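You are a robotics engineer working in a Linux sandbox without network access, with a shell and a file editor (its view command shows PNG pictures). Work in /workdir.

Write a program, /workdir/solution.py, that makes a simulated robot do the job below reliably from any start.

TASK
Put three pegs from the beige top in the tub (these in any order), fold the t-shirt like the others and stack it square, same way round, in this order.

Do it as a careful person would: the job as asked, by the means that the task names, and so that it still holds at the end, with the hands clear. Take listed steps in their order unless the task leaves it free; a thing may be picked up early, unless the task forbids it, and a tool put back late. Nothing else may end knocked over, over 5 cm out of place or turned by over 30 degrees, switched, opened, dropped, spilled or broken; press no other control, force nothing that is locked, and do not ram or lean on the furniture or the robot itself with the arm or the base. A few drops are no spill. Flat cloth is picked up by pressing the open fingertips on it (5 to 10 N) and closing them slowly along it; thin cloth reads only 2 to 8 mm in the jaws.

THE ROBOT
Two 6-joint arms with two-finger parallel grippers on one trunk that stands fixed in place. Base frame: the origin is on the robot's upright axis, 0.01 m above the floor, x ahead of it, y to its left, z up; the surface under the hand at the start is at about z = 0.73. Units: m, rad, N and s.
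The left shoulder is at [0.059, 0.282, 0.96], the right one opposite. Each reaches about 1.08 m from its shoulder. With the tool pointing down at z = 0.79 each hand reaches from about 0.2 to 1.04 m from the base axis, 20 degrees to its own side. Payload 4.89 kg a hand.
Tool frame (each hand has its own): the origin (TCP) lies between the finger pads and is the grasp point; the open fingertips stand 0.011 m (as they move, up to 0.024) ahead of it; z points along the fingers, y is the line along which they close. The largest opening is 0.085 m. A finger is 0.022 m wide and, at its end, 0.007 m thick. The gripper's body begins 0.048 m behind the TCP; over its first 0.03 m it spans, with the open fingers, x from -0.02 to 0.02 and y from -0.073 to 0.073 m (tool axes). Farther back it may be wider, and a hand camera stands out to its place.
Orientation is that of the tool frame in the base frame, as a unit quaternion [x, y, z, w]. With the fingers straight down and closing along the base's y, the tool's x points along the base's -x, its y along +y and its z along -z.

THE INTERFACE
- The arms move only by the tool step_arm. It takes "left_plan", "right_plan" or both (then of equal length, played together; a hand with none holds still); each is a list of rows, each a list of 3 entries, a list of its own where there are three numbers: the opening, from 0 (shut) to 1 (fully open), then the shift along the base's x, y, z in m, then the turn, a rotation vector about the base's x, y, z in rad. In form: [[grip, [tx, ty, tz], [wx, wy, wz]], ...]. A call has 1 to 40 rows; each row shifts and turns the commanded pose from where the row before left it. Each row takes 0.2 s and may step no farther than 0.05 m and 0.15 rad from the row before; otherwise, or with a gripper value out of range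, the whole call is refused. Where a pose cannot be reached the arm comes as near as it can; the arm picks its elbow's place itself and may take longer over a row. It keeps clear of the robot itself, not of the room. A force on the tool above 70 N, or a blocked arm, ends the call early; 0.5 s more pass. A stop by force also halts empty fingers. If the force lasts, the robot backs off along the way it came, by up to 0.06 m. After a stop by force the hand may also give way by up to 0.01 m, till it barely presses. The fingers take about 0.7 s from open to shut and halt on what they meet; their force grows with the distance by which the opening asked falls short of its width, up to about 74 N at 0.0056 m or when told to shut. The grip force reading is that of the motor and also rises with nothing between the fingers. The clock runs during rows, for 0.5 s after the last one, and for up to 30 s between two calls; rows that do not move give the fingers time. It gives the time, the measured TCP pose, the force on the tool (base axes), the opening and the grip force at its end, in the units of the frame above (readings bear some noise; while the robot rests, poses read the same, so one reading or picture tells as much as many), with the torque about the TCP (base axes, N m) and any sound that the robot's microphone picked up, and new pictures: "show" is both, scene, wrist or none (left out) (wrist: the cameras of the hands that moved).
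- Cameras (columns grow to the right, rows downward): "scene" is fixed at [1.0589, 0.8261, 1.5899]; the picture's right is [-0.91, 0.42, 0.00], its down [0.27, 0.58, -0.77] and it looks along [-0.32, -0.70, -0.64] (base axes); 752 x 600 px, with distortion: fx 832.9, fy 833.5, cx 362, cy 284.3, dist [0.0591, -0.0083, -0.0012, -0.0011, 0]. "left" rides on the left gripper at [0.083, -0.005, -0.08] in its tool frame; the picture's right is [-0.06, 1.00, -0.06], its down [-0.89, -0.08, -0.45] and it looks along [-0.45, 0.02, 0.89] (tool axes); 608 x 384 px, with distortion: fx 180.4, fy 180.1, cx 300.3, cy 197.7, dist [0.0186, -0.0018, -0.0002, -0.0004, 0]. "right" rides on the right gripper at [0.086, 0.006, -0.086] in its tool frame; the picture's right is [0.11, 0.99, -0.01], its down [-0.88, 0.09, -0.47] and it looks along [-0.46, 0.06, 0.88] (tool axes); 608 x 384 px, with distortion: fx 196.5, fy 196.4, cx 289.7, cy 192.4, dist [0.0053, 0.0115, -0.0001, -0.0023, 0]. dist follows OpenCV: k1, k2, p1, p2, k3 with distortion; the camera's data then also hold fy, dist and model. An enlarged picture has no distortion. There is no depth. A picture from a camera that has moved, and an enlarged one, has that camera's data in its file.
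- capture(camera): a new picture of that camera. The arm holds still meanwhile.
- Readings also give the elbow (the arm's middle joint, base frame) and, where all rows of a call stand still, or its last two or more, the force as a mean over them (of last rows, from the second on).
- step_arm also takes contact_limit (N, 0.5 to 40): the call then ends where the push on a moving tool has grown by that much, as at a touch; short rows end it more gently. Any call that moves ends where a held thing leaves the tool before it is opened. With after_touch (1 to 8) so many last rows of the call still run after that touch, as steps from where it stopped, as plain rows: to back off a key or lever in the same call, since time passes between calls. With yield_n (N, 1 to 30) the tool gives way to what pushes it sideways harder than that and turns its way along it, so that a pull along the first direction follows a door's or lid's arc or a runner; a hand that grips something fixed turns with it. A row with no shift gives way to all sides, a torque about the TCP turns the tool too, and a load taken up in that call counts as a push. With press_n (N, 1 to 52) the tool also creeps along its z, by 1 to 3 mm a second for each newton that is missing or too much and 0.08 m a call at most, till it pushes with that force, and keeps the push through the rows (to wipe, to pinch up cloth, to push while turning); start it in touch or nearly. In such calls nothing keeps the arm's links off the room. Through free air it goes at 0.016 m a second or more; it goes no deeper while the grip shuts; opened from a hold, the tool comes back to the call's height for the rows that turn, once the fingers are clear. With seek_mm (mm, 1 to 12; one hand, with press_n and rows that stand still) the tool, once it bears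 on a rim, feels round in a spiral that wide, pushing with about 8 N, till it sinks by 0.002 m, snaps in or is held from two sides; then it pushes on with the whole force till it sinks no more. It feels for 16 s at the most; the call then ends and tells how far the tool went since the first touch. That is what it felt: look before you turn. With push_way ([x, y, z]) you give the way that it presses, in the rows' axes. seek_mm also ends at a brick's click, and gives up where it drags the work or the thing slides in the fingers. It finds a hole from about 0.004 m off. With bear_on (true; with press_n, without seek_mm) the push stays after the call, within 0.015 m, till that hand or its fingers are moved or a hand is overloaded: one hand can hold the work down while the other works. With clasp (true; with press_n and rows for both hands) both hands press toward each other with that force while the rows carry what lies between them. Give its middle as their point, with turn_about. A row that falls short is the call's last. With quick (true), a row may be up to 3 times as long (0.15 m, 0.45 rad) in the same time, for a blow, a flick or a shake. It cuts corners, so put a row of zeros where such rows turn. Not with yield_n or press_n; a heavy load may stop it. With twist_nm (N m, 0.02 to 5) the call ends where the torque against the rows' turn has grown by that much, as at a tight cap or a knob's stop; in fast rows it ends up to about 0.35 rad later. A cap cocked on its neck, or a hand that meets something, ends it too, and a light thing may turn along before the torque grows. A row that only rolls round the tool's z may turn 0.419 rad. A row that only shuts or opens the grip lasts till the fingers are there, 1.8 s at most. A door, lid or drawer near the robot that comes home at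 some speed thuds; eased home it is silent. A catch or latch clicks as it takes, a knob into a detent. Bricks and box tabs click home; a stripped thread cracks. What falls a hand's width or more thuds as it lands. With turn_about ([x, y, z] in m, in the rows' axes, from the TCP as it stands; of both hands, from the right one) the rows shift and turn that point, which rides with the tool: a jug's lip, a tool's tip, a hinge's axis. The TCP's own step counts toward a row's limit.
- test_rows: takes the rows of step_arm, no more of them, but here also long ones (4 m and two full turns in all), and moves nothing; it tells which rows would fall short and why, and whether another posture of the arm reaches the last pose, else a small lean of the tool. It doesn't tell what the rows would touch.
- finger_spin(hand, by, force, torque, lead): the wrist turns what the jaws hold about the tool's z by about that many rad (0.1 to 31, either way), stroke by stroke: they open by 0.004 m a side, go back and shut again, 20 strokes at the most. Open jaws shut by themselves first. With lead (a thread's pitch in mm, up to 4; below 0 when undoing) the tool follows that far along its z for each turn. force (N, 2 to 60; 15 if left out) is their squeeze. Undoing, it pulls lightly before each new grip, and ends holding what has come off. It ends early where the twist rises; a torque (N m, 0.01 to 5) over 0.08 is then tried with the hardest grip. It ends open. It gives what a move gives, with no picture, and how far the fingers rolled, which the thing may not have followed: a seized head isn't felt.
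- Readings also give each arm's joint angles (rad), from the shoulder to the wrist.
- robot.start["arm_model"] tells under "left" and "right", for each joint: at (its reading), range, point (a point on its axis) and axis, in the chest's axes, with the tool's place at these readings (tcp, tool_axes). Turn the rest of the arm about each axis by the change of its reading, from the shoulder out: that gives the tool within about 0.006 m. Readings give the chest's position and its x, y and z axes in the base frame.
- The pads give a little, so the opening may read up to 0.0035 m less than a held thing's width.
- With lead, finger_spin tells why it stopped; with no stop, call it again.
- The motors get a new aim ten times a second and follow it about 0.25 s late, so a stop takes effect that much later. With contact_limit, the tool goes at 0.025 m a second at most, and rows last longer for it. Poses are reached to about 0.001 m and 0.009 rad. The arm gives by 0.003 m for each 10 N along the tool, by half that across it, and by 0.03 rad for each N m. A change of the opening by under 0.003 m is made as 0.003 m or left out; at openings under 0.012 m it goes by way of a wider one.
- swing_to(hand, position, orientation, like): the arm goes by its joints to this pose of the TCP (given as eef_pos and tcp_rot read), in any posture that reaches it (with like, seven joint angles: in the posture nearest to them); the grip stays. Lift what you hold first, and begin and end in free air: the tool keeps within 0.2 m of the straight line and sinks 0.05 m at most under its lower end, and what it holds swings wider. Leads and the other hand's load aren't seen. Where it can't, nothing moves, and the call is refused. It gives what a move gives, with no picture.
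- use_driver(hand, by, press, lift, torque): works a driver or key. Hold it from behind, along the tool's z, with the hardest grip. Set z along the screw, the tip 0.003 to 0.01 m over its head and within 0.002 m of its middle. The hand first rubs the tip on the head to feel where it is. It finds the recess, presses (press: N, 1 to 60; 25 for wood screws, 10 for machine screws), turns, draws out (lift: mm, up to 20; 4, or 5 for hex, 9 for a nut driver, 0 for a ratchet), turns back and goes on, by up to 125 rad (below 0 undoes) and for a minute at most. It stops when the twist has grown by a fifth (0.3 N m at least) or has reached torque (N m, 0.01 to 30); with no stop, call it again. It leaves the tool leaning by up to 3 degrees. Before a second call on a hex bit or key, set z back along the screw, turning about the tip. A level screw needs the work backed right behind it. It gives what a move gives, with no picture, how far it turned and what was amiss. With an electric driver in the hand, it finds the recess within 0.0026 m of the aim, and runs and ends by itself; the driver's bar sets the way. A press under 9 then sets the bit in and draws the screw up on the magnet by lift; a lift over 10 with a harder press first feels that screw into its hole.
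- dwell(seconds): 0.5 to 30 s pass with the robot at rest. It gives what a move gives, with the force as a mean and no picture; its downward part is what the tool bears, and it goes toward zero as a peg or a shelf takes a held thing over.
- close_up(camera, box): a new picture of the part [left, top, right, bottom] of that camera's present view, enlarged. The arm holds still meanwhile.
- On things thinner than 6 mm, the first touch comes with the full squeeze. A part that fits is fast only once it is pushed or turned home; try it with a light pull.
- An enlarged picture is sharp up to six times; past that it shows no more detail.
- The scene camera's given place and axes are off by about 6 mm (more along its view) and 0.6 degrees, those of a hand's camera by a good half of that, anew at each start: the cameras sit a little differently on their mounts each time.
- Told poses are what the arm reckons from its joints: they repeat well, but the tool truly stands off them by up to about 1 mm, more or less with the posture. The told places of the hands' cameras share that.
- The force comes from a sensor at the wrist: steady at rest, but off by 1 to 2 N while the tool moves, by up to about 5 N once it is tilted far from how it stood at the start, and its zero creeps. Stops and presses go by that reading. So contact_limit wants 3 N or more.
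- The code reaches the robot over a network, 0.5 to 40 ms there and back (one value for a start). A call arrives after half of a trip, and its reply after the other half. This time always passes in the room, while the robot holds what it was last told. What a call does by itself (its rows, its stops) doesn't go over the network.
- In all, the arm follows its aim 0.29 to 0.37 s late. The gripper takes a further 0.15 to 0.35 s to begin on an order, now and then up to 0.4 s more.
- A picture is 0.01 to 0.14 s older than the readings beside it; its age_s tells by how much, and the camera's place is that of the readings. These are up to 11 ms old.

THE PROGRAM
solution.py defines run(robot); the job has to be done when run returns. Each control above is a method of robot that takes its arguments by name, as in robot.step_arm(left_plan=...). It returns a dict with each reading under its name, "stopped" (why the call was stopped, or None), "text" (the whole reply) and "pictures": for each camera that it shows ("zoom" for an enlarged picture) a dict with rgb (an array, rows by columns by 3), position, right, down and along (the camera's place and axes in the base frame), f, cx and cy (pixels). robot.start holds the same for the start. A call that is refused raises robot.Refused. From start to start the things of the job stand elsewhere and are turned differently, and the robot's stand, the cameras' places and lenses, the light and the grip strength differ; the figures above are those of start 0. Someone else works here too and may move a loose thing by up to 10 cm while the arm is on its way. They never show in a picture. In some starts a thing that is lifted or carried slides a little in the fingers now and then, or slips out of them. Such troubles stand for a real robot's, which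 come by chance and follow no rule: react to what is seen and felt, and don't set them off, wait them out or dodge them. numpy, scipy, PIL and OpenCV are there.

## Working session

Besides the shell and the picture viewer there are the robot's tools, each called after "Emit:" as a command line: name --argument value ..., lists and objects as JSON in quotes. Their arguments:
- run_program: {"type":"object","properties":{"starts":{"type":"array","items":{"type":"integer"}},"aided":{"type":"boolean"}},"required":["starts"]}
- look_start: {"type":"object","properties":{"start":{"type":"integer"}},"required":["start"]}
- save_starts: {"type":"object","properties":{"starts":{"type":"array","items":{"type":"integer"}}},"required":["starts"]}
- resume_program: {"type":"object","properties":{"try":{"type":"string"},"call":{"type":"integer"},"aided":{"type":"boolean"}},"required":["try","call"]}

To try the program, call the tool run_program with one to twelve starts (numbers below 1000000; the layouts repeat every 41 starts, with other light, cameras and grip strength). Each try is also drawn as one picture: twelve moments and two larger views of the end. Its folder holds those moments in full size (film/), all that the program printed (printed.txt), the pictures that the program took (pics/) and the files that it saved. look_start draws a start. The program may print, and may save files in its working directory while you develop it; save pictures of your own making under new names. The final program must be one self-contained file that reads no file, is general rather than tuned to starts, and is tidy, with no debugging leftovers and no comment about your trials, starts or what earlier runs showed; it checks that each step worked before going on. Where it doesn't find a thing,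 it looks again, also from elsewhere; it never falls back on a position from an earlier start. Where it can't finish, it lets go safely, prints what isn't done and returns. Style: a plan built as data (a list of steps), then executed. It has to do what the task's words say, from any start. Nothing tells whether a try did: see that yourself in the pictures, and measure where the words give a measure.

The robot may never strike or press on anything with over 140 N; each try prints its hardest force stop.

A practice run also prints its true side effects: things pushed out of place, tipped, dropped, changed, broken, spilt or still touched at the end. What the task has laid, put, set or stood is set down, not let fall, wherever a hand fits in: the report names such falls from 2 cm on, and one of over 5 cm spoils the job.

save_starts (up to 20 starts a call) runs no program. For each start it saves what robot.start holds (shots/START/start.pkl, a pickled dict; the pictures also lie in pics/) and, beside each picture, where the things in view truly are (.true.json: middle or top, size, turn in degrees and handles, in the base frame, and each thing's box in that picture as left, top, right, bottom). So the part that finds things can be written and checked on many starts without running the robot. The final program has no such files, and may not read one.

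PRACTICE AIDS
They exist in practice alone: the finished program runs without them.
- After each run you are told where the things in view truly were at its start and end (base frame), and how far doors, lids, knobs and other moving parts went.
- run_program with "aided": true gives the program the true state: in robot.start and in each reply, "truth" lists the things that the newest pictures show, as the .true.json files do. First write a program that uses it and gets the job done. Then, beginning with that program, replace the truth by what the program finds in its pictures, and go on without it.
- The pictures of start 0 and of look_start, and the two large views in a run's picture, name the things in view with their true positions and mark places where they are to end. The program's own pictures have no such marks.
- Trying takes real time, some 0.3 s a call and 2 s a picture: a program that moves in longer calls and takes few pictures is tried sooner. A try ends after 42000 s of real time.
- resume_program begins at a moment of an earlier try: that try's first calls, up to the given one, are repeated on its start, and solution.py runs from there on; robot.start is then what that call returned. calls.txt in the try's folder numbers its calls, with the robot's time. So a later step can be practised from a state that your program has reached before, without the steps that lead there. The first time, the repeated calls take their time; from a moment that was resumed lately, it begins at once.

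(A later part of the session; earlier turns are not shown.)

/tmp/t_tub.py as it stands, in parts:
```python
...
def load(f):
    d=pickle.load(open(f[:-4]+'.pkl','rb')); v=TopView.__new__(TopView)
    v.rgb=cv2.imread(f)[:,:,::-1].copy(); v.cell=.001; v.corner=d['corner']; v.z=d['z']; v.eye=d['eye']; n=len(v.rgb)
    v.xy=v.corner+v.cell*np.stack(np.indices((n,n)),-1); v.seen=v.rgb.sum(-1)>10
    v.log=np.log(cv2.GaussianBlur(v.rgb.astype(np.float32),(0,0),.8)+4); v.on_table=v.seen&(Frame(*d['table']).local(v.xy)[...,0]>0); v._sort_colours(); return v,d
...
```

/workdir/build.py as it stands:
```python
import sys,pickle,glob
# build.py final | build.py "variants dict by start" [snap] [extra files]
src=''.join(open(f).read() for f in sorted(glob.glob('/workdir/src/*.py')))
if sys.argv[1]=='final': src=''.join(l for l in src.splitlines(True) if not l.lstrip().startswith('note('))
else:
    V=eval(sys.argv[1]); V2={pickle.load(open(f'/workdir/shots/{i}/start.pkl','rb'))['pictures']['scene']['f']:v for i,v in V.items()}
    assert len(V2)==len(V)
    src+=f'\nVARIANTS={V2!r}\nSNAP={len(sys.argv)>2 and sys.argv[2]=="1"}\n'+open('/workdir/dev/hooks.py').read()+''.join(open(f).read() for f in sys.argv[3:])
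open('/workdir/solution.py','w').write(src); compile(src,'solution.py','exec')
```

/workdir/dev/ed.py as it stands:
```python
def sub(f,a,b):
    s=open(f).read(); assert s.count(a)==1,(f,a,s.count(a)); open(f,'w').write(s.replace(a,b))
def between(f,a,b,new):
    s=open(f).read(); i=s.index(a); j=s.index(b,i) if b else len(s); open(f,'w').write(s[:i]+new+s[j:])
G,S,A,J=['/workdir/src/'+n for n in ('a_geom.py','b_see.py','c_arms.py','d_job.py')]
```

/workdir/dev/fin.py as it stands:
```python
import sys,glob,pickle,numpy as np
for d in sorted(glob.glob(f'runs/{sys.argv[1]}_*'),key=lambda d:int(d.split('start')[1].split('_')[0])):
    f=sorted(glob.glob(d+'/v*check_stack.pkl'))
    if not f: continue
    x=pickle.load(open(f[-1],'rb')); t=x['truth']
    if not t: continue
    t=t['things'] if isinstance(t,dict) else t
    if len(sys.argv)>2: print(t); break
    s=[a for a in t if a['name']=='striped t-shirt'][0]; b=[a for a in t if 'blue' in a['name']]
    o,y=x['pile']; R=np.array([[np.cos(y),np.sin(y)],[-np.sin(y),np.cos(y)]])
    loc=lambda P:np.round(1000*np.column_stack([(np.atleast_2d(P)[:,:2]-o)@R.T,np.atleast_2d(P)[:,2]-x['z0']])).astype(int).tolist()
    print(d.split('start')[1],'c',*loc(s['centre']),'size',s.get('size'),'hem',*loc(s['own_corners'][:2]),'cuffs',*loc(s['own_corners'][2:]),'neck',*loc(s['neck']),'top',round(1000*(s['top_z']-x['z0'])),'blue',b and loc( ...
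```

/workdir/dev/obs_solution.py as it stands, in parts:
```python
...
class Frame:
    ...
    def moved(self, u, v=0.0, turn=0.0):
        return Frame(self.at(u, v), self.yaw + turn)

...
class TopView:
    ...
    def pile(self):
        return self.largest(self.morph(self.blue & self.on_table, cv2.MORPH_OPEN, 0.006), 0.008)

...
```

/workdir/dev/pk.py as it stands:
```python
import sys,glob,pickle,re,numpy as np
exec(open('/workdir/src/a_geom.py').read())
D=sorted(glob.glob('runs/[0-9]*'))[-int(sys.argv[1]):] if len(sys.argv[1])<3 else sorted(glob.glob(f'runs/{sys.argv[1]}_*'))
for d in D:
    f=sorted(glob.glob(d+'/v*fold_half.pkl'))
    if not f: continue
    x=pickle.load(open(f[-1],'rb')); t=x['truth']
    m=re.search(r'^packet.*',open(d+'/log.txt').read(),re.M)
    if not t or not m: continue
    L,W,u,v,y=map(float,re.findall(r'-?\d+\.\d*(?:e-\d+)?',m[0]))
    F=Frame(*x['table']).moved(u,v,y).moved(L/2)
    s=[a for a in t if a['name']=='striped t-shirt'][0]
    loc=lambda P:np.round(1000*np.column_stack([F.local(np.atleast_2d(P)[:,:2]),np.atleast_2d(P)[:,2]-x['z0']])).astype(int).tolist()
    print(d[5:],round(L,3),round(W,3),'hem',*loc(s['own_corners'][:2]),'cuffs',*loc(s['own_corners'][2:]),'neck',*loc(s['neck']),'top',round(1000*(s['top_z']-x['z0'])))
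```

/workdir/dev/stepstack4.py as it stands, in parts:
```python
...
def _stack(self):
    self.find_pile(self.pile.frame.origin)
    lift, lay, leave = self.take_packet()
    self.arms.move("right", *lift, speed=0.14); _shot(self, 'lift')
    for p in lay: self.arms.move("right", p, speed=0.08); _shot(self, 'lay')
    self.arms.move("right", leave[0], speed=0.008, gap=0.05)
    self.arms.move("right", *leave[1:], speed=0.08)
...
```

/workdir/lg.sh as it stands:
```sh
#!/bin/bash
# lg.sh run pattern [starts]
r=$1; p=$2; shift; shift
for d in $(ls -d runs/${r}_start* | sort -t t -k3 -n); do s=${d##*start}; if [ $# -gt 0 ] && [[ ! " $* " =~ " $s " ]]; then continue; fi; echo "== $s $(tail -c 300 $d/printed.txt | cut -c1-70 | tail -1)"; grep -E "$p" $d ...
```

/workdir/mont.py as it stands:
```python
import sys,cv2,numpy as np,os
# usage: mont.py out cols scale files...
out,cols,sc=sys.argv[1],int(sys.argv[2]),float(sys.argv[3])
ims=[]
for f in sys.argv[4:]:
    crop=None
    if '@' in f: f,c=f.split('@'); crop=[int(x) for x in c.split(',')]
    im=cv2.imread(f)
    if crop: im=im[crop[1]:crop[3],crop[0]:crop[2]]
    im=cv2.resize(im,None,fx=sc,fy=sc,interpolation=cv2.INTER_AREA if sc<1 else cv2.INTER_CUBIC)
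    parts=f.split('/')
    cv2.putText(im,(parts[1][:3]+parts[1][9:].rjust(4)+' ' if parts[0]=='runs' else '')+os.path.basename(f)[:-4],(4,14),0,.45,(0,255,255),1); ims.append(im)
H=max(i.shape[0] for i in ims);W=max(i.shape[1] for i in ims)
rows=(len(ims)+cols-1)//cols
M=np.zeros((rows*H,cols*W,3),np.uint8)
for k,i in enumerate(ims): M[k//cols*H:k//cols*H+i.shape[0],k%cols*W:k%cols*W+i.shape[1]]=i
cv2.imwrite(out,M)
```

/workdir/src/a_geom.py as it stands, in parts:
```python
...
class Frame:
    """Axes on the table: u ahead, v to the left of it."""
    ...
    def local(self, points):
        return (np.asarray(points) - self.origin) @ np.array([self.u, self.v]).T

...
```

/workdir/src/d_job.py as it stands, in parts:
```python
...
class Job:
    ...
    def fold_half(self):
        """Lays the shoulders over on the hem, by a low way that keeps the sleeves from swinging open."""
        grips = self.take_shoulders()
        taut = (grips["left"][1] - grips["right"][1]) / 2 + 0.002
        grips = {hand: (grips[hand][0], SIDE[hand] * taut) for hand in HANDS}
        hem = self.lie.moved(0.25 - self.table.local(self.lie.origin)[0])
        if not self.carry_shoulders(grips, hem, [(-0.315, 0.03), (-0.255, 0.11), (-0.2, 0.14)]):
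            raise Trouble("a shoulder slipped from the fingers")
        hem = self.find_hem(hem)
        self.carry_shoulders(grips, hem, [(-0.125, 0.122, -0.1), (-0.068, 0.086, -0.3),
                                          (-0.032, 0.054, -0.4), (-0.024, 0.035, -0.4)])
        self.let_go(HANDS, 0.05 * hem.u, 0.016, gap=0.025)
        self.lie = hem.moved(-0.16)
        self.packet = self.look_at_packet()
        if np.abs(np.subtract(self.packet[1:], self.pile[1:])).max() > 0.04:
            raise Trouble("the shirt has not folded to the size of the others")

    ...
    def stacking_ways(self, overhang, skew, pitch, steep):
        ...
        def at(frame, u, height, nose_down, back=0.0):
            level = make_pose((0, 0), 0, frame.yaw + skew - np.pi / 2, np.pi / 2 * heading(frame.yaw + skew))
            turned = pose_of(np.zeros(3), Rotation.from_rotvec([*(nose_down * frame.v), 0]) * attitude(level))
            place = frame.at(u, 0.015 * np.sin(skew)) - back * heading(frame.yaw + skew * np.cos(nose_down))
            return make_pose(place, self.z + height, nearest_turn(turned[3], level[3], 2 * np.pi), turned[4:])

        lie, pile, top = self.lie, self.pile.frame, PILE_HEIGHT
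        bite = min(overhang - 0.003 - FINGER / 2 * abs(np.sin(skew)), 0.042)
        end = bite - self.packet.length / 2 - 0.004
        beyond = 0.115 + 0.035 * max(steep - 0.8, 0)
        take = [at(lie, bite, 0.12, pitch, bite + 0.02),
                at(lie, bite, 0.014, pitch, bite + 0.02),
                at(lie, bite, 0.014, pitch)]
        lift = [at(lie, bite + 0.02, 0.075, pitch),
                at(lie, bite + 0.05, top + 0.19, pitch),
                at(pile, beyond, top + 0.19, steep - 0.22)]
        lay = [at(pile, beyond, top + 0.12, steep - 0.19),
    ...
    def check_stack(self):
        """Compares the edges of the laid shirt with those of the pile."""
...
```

```bash
cd /workdir && rm -f pics/m0.png; bash dev/rep.sh 098 1.0; python3 dev/fin.py 098; python3 dev/pk.py 098; ./lg.sh 098 "^choice"; cat dev/rep.sh
```

```text
 20 The shirt is stacked, its edges within 3 mm of the  result [0.17  0.142] [ 2.  2.  2. -3.] -0.07  
 21 The shirt is stacked, its edges within 2 mm of the  dragged 0.0201 result [0.165 0.141] [ 0. -1. -0. -2.] -0.02  
 22 The shirt is stacked, its edges within 7 mm of the  result [0.177 0.139] [ 2.  7. -2. -4.] -0.02  
 24 The shirt is stacked, its edges within 2 mm of the  result [0.17  0.147] [ 2. -1. -0. -2.] -0.01  
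 26 The shirt is stacked, its edges within 23 mm of the  result [0.192 0.138] [-4. 23. -5.  2.] 0.03  
 27 The shirt is stacked, its edges within 15 mm of the  result [0.185 0.15 ] [15.  3.  3.  6.] -0.02  
 28 The shirt is stacked, its edges within 11 mm of the  result [0.179 0.158] [11. -0.  6. 11.] -0.03  
 29 The shirt is stacked, its edges within 7 mm of the  result [0.165 0.149] [-2. -0.  7. -3.] -0.01  20 c [-9, 2, 58] size None hem [82, 56, 47] [60, 14, 69] cuffs [5, 13, 48] [-13, -40, 69] neck [76, -9, 61] top 83 blue [[1, 0, 28]]
21 c [-10, 1, 54] size None hem [61, 38, 53] [68, -5, 49] cuffs [0, -56, 52] [5, -15, 59] neck [74, 2, 50] top 78 blue [[1, 1, 28]]
22 c [-5, -3, 57] size None hem [90, 31, 48] [67, -13, 55] cuffs [4, -47, 48] [-3, -18, 57] neck [75, 6, 71] top 80 blue [[1, 0, 29]]
24 c [-11, 0, 55] size None hem [80, 44, 46] [81, -38, 57] cuffs [2, -5, 51] [-27, -38, 55] neck [72, -3, 61] top 84 blue [[0, 0, 29]]
26 c [-2, 4, 55] size None hem [115, 53, 41] [91, -19, 53] cuffs [6, 27, 51] [-16, -33, 63] neck [73, 1, 78] top 82 blue [[-3, 1, 28]]
27 c [-13, 3, 55] size None hem [65, 42, 53] [61, -22, 52] cuffs [15, 34, 51] [-3, -31, 62] neck [74, 1, 50] top 78 blue [[1, 1, 29]]
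28 c [-11, 4, 52] size None hem [72, 18, 58] [66, -20, 51] cuffs [29, 19, 53] [8, -42, 52] neck [73, 15, 61] top 70 blue [[1, 1, 28]]
29 c [-8, -3, 56] size None hem [73, 47, 53] [83, -36, 57] cuffs [5, -8, 53] [2, -40, 57] neck [76, -2, 68] top 82 blue [[0, 0, 29]]
098_start20 0.165 0.158 hem [73, 52, 9] [50, -26, 15] cuffs [9, 9, 4] [-12, -38, 17] neck [79, -9, 7] top 38
098_start21 0.163 0.149 hem [55, 28, 11] [55, -18, 11] cuffs [-9, -63, 12] [6, -18, 16] neck [77, 1, 4] top 43
098_start22 0.17 0.153 hem [68, 41, 11] [57, -36, 18] cuffs [-9, -57, 9] [-6, -25, 10] neck [75, 3, 4] top 40
098_start24 0.167 0.165 hem [59, 56, 12] [71, -50, 15] cuffs [9, -9, 5] [-22, -35, 14] neck [73, 0, 7] top 36
098_start26 0.167 0.172 hem [86, 56, 14] [67, -46, 14] cuffs [8, 29, 4] [-14, -34, 11] neck [73, -2, 7] top 38
098_start27 0.179 0.153 hem [63, 38, 13] [60, -31, 15] cuffs [20, 36, 9] [1, -30, 16] neck [80, -2, 12] top 35
098_start28 0.174 0.158 hem [75, 28, 14] [61, -36, 9] cuffs [36, 18, 11] [14, -42, 16] neck [79, 17, 12] top 33
098_start29 0.164 0.15 hem [58, 35, 12] [66, -22, 13] cuffs [11, -6, 5] [1, -39, 17] neck [76, 0, 14] top 38
== 20 The shirt is stacked, its edges within 3 mm of the pile's.
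choice ((0.0), 0.12, 0.44) 0.0415
== 21 The shirt is stacked, its edges within 2 mm of the pile's.
choice ((0.0), 0.12, 0.44) 0.0360
== 22 The shirt is stacked, its edges within 7 mm of the pile's.
choice ((-0.3), 0.12, 0.44) 0.0406
== 24 The shirt is stacked, its edges within 2 mm of the pile's.
choice ((0.0), 0.12, 1.3) 0.0417
== 26 The shirt is stacked, its edges within 23 mm of the pile's.
choice ((-0.4499), 0.12, 0.44) 0.0385
== 27 The shirt is stacked, its edges within 15 mm of the pile's.
choice ((0.0), 0.12, 0.44) 0.0404
== 28 The shirt is stacked, its edges within 11 mm of the pile's.
choice ((-0.15), 0.12, 0.44) 0.0386
== 29 The shirt is stacked, its edges within 7 mm of the pile's.
choice ((-0.3), 0.12, 0.8) 0.0409
rm -f pics/m0.png; PER=4 python3 dev/endsheet.py $1 ${2:-0.8}; ./lg.sh $1 "^(result|dragged 0.0[1-9])|stopped.*(blocked|limit)" | cut -c1-130 | sed 's/pile.*//' | tr '\n' ' ' | sed 's/==/\n/g'
```

View /workdir/pics/m0.png

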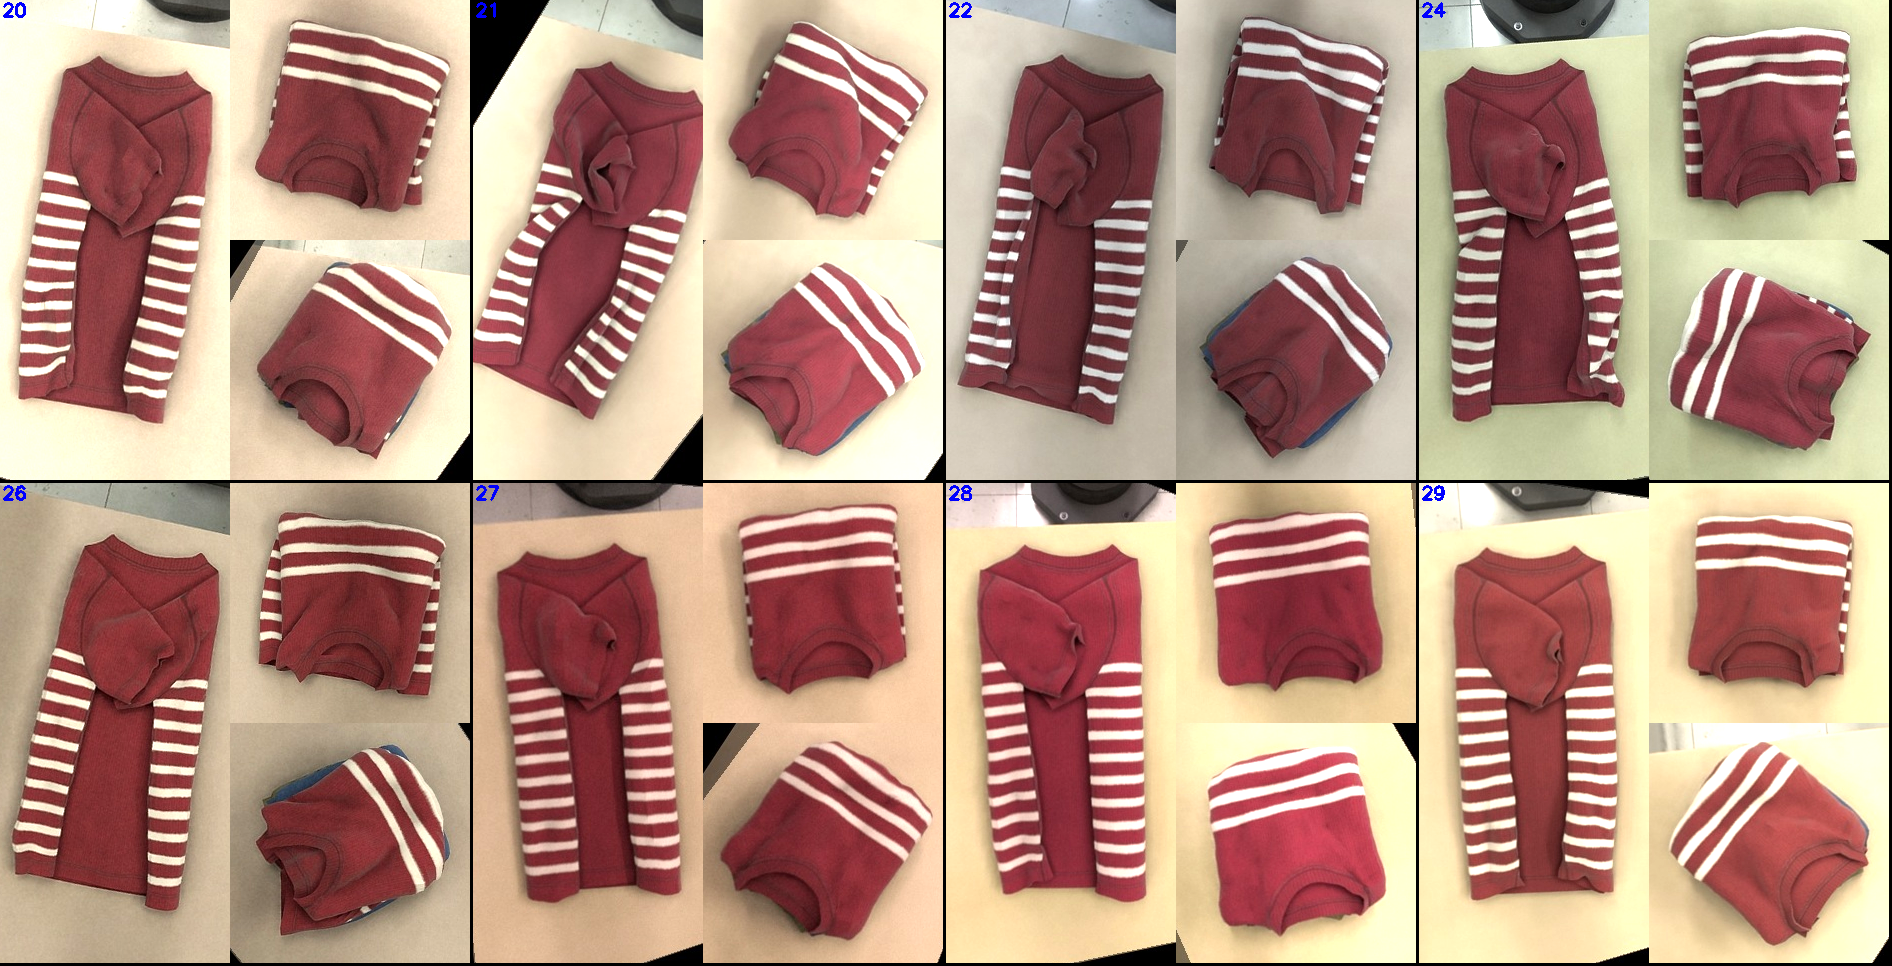

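```bash
cd /workdir && rm -f pics/m0.png; files=""; for s in 20 22 24 26 28 29; do f=$(ls runs/098_start$s/v*_stack.jpg | head -1); files="$files $f@120,120,400,400"; done; python3 mont.py pics/m0.png 3 2.0 $files; for r in 096; do python3 dev/pk.py $r; python3 dev/fin.py $r; ./lg.sh $r "^(choice|hem \[)" | grep -v == | cut -c1-90; done;  ./lg.sh 098 "^(hem \[)" | grep -v == | cut -c1-90
```

```text
096_start125 0.162 0.151 hem [73, 28, 14] [61, -36, 9] cuffs [26, -5, 4] [-7, -47, 16] neck [74, 16, 13] top 38
096_start128 0.177 0.149 hem [50, 27, 12] [55, -31, 7] cuffs [14, 38, 14] [0, -19, 9] neck [84, 6, 3] top 42
096_start131 0.173 0.164 hem [79, 57, 13] [54, -45, 10] cuffs [28, -5, 5] [-3, -40, 15] neck [80, 21, 5] top 39
096_start133 0.16 0.144 hem [61, 26, 9] [62, -16, 11] cuffs [-21, -34, 5] [-5, 46, 9] neck [70, 3, 7] top 38
096_start136 0.166 0.18 hem [84, 95, 10] [60, -55, 10] cuffs [12, 0, 5] [-12, -29, 17] neck [77, -5, 8] top 40
096_start137 0.171 0.157 hem [68, 46, 15] [45, -28, 12] cuffs [8, -21, 4] [-17, -31, 30] neck [72, -4, 9] top 45
096_start138 0.174 0.15 hem [67, 29, 10] [58, -31, 15] cuffs [-6, 26, 14] [-2, -44, 15] neck [73, -1, 12] top 40
096_start139 0.167 0.152 hem [62, 35, 6] [51, -35, 11] cuffs [8, -6, 4] [-1, -44, 17] neck [72, 3, 7] top 37
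096_start140 0.172 0.16 hem [63, 38, 7] [61, -19, 16] cuffs [22, 25, 13] [-10, -44, 19] neck [71, 10, 12] top 35
096_start141 0.168 0.156 hem [49, 27, 7] [64, -28, 14] cuffs [-6, 13, 4] [-5, -26, 16] neck [77, 10, 12] top 40
096_start142 0.161 0.155 hem [64, 34, 14] [51, -27, 14] cuffs [-21, -67, 9] [2, 11, 4] neck [75, 3, 10] top 42
096_start95 0.171 0.158 hem [61, 38, 14] [49, -24, 11] cuffs [23, -4, 4] [-22, -28, 19] neck [73, 10, 8] top 31
95 c [-13, -4, 52] size None hem [76, 34, 54] [58, -26, 54] cuffs [17, -3, 51] [-29, -32, 57] neck [69, 2, 60] top 76 blue [[0, 2, 28]]
125 c [-6, -1, 55] size None hem [76, 17, 59] [73, -23, 50] cuffs [19, -4, 50] [-11, -47, 54] neck [71, 15, 66] top 82 blue [[1, 1, 28]]
128 c [-8, 4, 55] size None hem [58, 30, 50] [73, -20, 51] cuffs [9, 44, 52] [-2, -19, 56] neck [79, 9, 44] top 78 blue [[0, 0, 29]]
131 c [-10, 0, 56] size None hem [89, 56, 49] [59, -41, 41] cuffs [17, -9, 51] [-11, -43, 59] neck [77, 19, 55] top 89 blue [[1, 1, 29]]
133 c [-3, 2, 57] size None hem [80, 6, 66] [92, -30, 51] cuffs [-18, -33, 54] [0, 44, 50] neck [69, -3, 74] top 83 blue [[0, 1, 29]]
136 c [-13, -5, 53] size None hem [98, 48, 40] [61, -20, 52] cuffs [3, 5, 50] [-18, -29, 58] neck [71, -10, 62] top 73 blue [[1, 0, 29]]
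137 c [-10, -5, 56] size None hem [81, 29, 56] [58, -17, 48] cuffs [4, -14, 43] [-17, -35, 67] neck [70, -11, 64] top 80 blue [[1, 0, 28]]
138 c [-15, 0, 54] size None hem [69, 33, 60] [74, -33, 43] cuffs [-11, 26, 51] [-5, -49, 55] neck [72, -7, 61] top 88 blue []
139 c [-17, -4, 52] size None hem [73, 30, 45] [50, -41, 52] cuffs [-5, -4, 43] [-4, -50, 53] neck [72, -1, 46] top 73 blue [[0, 2, 28]]
140 c [-8, 2, 55] size None hem [66, 34, 50] [98, -19, 41] cuffs [15, 22, 52] [-11, -44, 56] neck [67, 12, 65] top 77 blue [[-1, -1, 28]]
141 c [-15, 3, 53] size None hem [56, 20, 54] [64, -13, 54] cuffs [-8, 19, 51] [-8, -25, 51] neck [71, 12, 55] top 74 blue [[1, 2, 28]]
142 c [-11, -3, 54] size None hem [82, 20, 48] [58, -16, 50] cuffs [-27, -65, 48] [0, 8, 44] neck [64, -6, 63] top 75 blue [[2, 0, 28]]
hem [((-0.0049), (0.0877)), ((-0.0010), (-0.0629))]
choice ((-0.15), 0.12, 0.44) 0.0366
hem [((0.0115), (0.0791)), ((-0.0093), (-0.0730))]
choice ((-0.15), 0.12, 0.44) 0.0396
hem [((0.0028), (0.0581)), ((-0.0078), (-0.0842))]
choice ((0.0), 0.12, 0.44) 0.0407
hem [((-0.0096), (0.0926)), ((-0.0016), (-0.0613))]
choice ((0.0), 0.12, 1.3) 0.0361
hem [((-0.0104), (0.0799)), ((-0.0033), (-0.0630))]
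choice ((0.0), 0.12, 0.44) 0.0398
hem [((-0.0047), (0.1162)), ((-0.0086), (-0.0818))]
choice ((0.0), 0.12, 0.44) 0.0380
hem [((-0.0021), (0.0727)), ((-0.0052), (-0.0742))]
choice ((0.0), 0.12, 0.44) 0.0421
hem [((-0.0009), (0.0843)), ((0.0108), (-0.0605))]
choice ((-0.15), 0.12, 1.5) 0.0433
hem [((0.0070), (0.0785)), ((0.0102), (-0.0728))]
choice ((0.0), 0.12, 1.3) 0.0457
hem [((-0.0030), (0.0666)), ((-0.0008), (-0.0660))]
choice ((0.0), 0.12, 0.44) 0.0383
hem [((-0.0040), (0.0647)), ((-0.0092), (-0.0860))]
choice ((0.0), 0.12, 0.44) 0.0406
hem [((-0.0085), (0.0857)), ((-0.0057), (-0.0664))]
choice ((-0.15), 0.12, 0.44) 0.0379
hem [((0.0083), (0.0729)), ((-0.0061), (-0.0751))]
hem [((-0.0110), (0.0820)), ((-0.0178), (-0.0674))]
hem [((-0.0023), (0.0804)), ((-0.0061), (-0.0769))]
hem [((-0.0118), (0.0891)), ((0.0034), (-0.0747))]
hem [((0.0027), (0.0972)), ((0.0141), (-0.0667))]
hem [((0.0030), (0.0787)), ((0.0031), (-0.0778))]
hem [((0.0073), (0.0813)), ((-0.0057), (-0.0699))]
hem [((-0.0065), (0.0716)), ((-0.0117), (-0.0763))]
```

View /workdir/pics/m0.png

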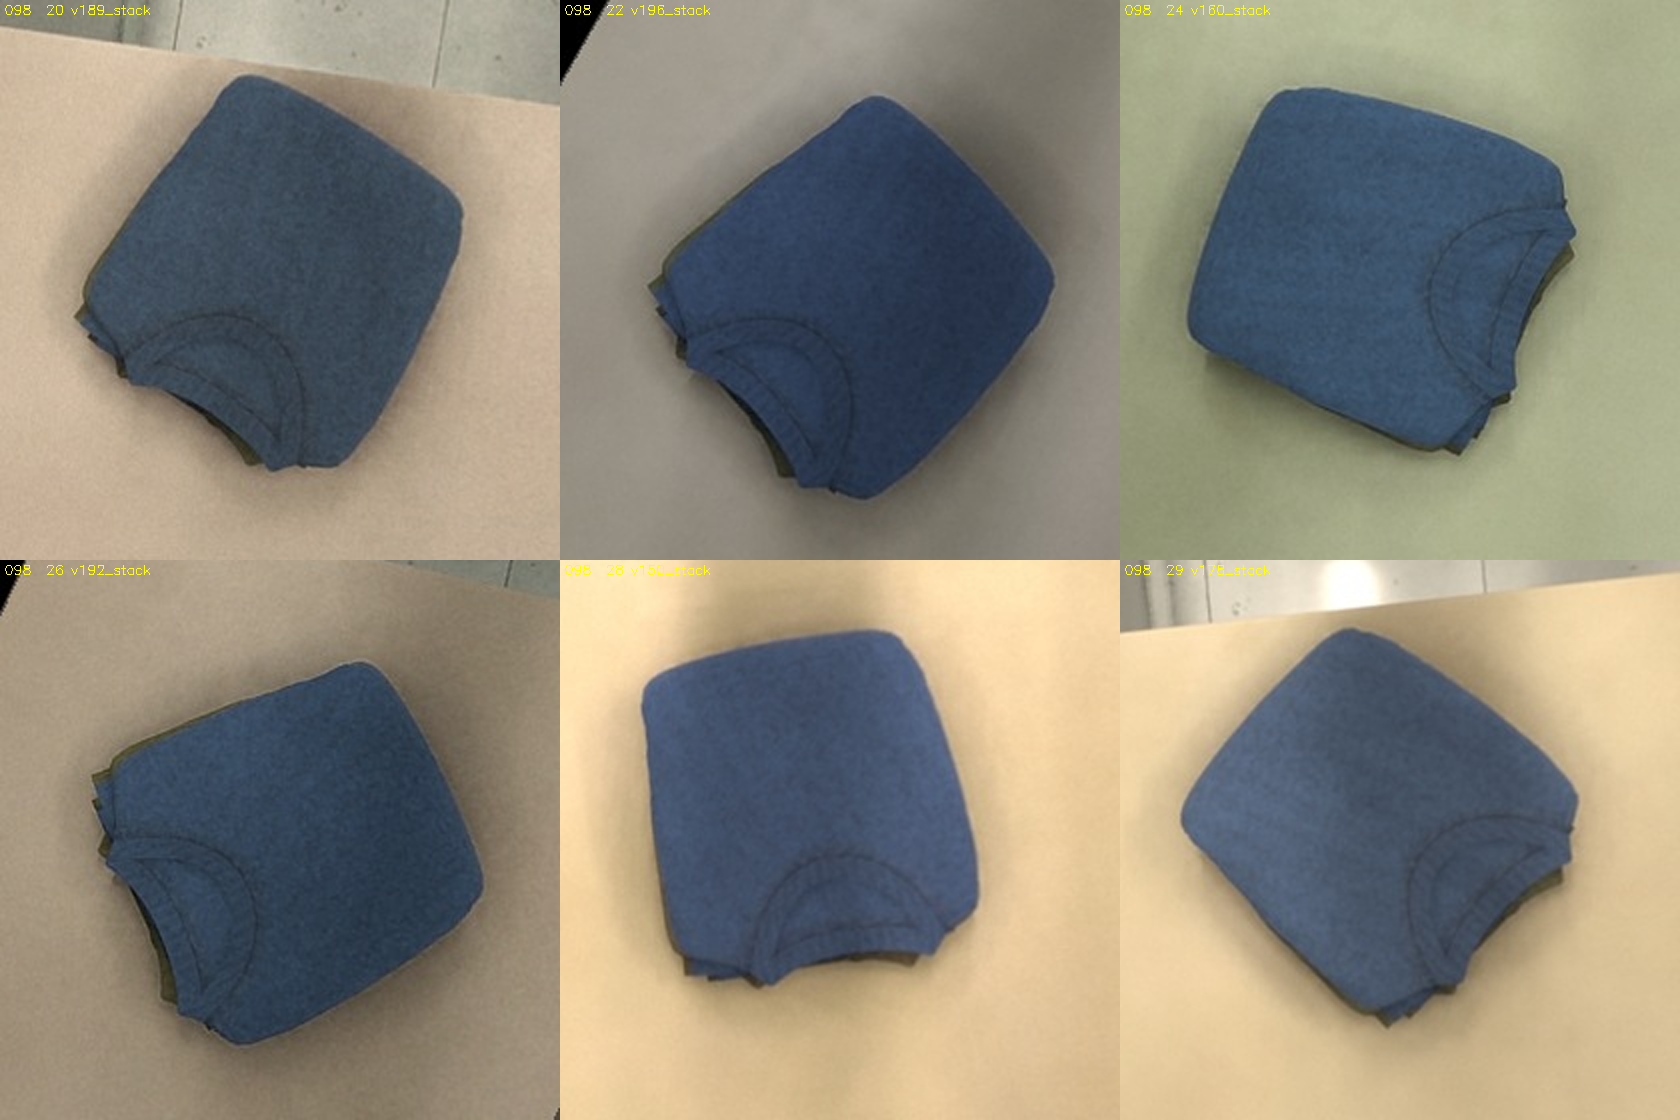

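```bash
cd /workdir && cat > dev/creep.py <<'E'
import sys,glob,pickle,re,numpy as np
exec(open('/workdir/src/a_geom.py').read())
R=[]
for run in sys.argv[1:]:
  for d in sorted(glob.glob(f'runs/{run}_*')):
    row=[]
    for pat,key in (('v*_fold_half.pkl','back'),('v???_stack.pkl','back'),('v*check_stack.pkl','pile')):
        f=sorted(glob.glob(d+'/'+pat))
        if not f: row+=[np.nan]*2; continue
        x=pickle.load(open(f[-1],'rb')); s=[a for a in x['truth'] if a['name']=='striped t-shirt'][0]
        F=Frame(s['neck'],x[key][1]); row+=list(1000*F.local(np.array(s['own_corners'][:2])[:,:2])[:,0])
    m=re.search(r'^choice (.*)',open(d+'/log.txt').read(),re.M)
    R.append(row); print(d[5:].ljust(14),np.round(row),m and m[1])
print(np.nanmean(R,0).round(1),np.nanstd(R,0).round(1))
E
python3 dev/creep.py 096 098
```

```text
096_start125   [ -0. -13.  -1. -14.   5.   2.] ((-0.15), 0.12, 0.44) 0.0396
096_start128   [-33. -29. -34. -28. -21.  -6.] ((0.0), 0.12, 0.44) 0.0407
096_start131   [ -1. -26.   1. -26.  12. -18.] ((0.0), 0.12, 1.3) 0.0361
096_start133   [-9. -8. -8. -8. 12. 23.] ((0.0), 0.12, 0.44) 0.0398
096_start136   [  3. -15.   9. -17.  28. -10.] ((0.0), 0.12, 0.44) 0.0380
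096_start137   [ -5. -26.  -5. -27.  11. -12.] ((0.0), 0.12, 0.44) 0.0421
096_start138   [ -6. -14.  -6. -15.  -3.   2.] ((-0.15), 0.12, 1.5) 0.0433
096_start139   [-11. -20. -10. -21.   0. -22.] ((0.0), 0.12, 1.3) 0.0457
096_start140   [ -8. -11.  -8. -10.  -1.  31.] ((0.0), 0.12, 0.44) 0.0383
096_start141   [-27. -14. -28. -12. -15.  -7.] ((0.0), 0.12, 0.44) 0.0406
096_start142   [-11. -25. -10. -26.  19.  -6.] ((-0.15), 0.12, 0.44) 0.0379
096_start95    [-11. -26. -14. -25.   6. -11.] ((-0.15), 0.12, 0.44) 0.0366
098_start20    [ -3. -30.  -6. -28.   5. -16.] ((0.0), 0.12, 0.44) 0.0415
098_start21    [-18. -24. -23. -22. -13.  -6.] ((0.0), 0.12, 0.44) 0.0360
098_start22    [ -6. -19.  -7. -17.  15.  -8.] ((-0.3), 0.12, 0.44) 0.0406
098_start24    [-11.  -5. -14.  -2.   8.  10.] ((0.0), 0.12, 1.3) 0.0417
098_start26    [14. -6. 14. -7. 42. 18.] ((-0.4499), 0.12, 0.44) 0.0385
098_start27    [-17. -20. -16. -20.  -9. -13.] ((0.0), 0.12, 0.44) 0.0404
098_start28    [ -4. -17.  -3. -18.  -1.  -7.] ((-0.15), 0.12, 0.44) 0.0386
098_start29    [-15. -12. -18.  -9.  -3.   8.] ((-0.3), 0.12, 0.8) 0.0409
[ -9.  -18.1  -9.3 -17.5   4.9  -2.4] [10.1  7.5 11.   7.6 14.4 13.7]
```

```bash
cd /workdir && python3 - <<'E'
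exec(open('dev/ed.py').read())
sub(J,"""[(-0.125, 0.122, -0.1), (-0.068, 0.086, -0.3),
                                          (-0.032, 0.054, -0.4), (-0.024, 0.035, -0.4)])""",
"""[(-0.121, 0.123, -0.1), (-0.06, 0.087, -0.3),
                                          (-0.023, 0.054, -0.4), (-0.015, 0.035, -0.4)])""")
sub(J,"self.lie = hem.moved(-0.16)","self.lie = hem.moved(-0.155)")
sub(J,"end = bite - self.packet.length / 2 - 0.004","end = bite - self.pile.length / 2 - 0.004")
E
python3 build.py "{}"
```

```text
(no output)
```

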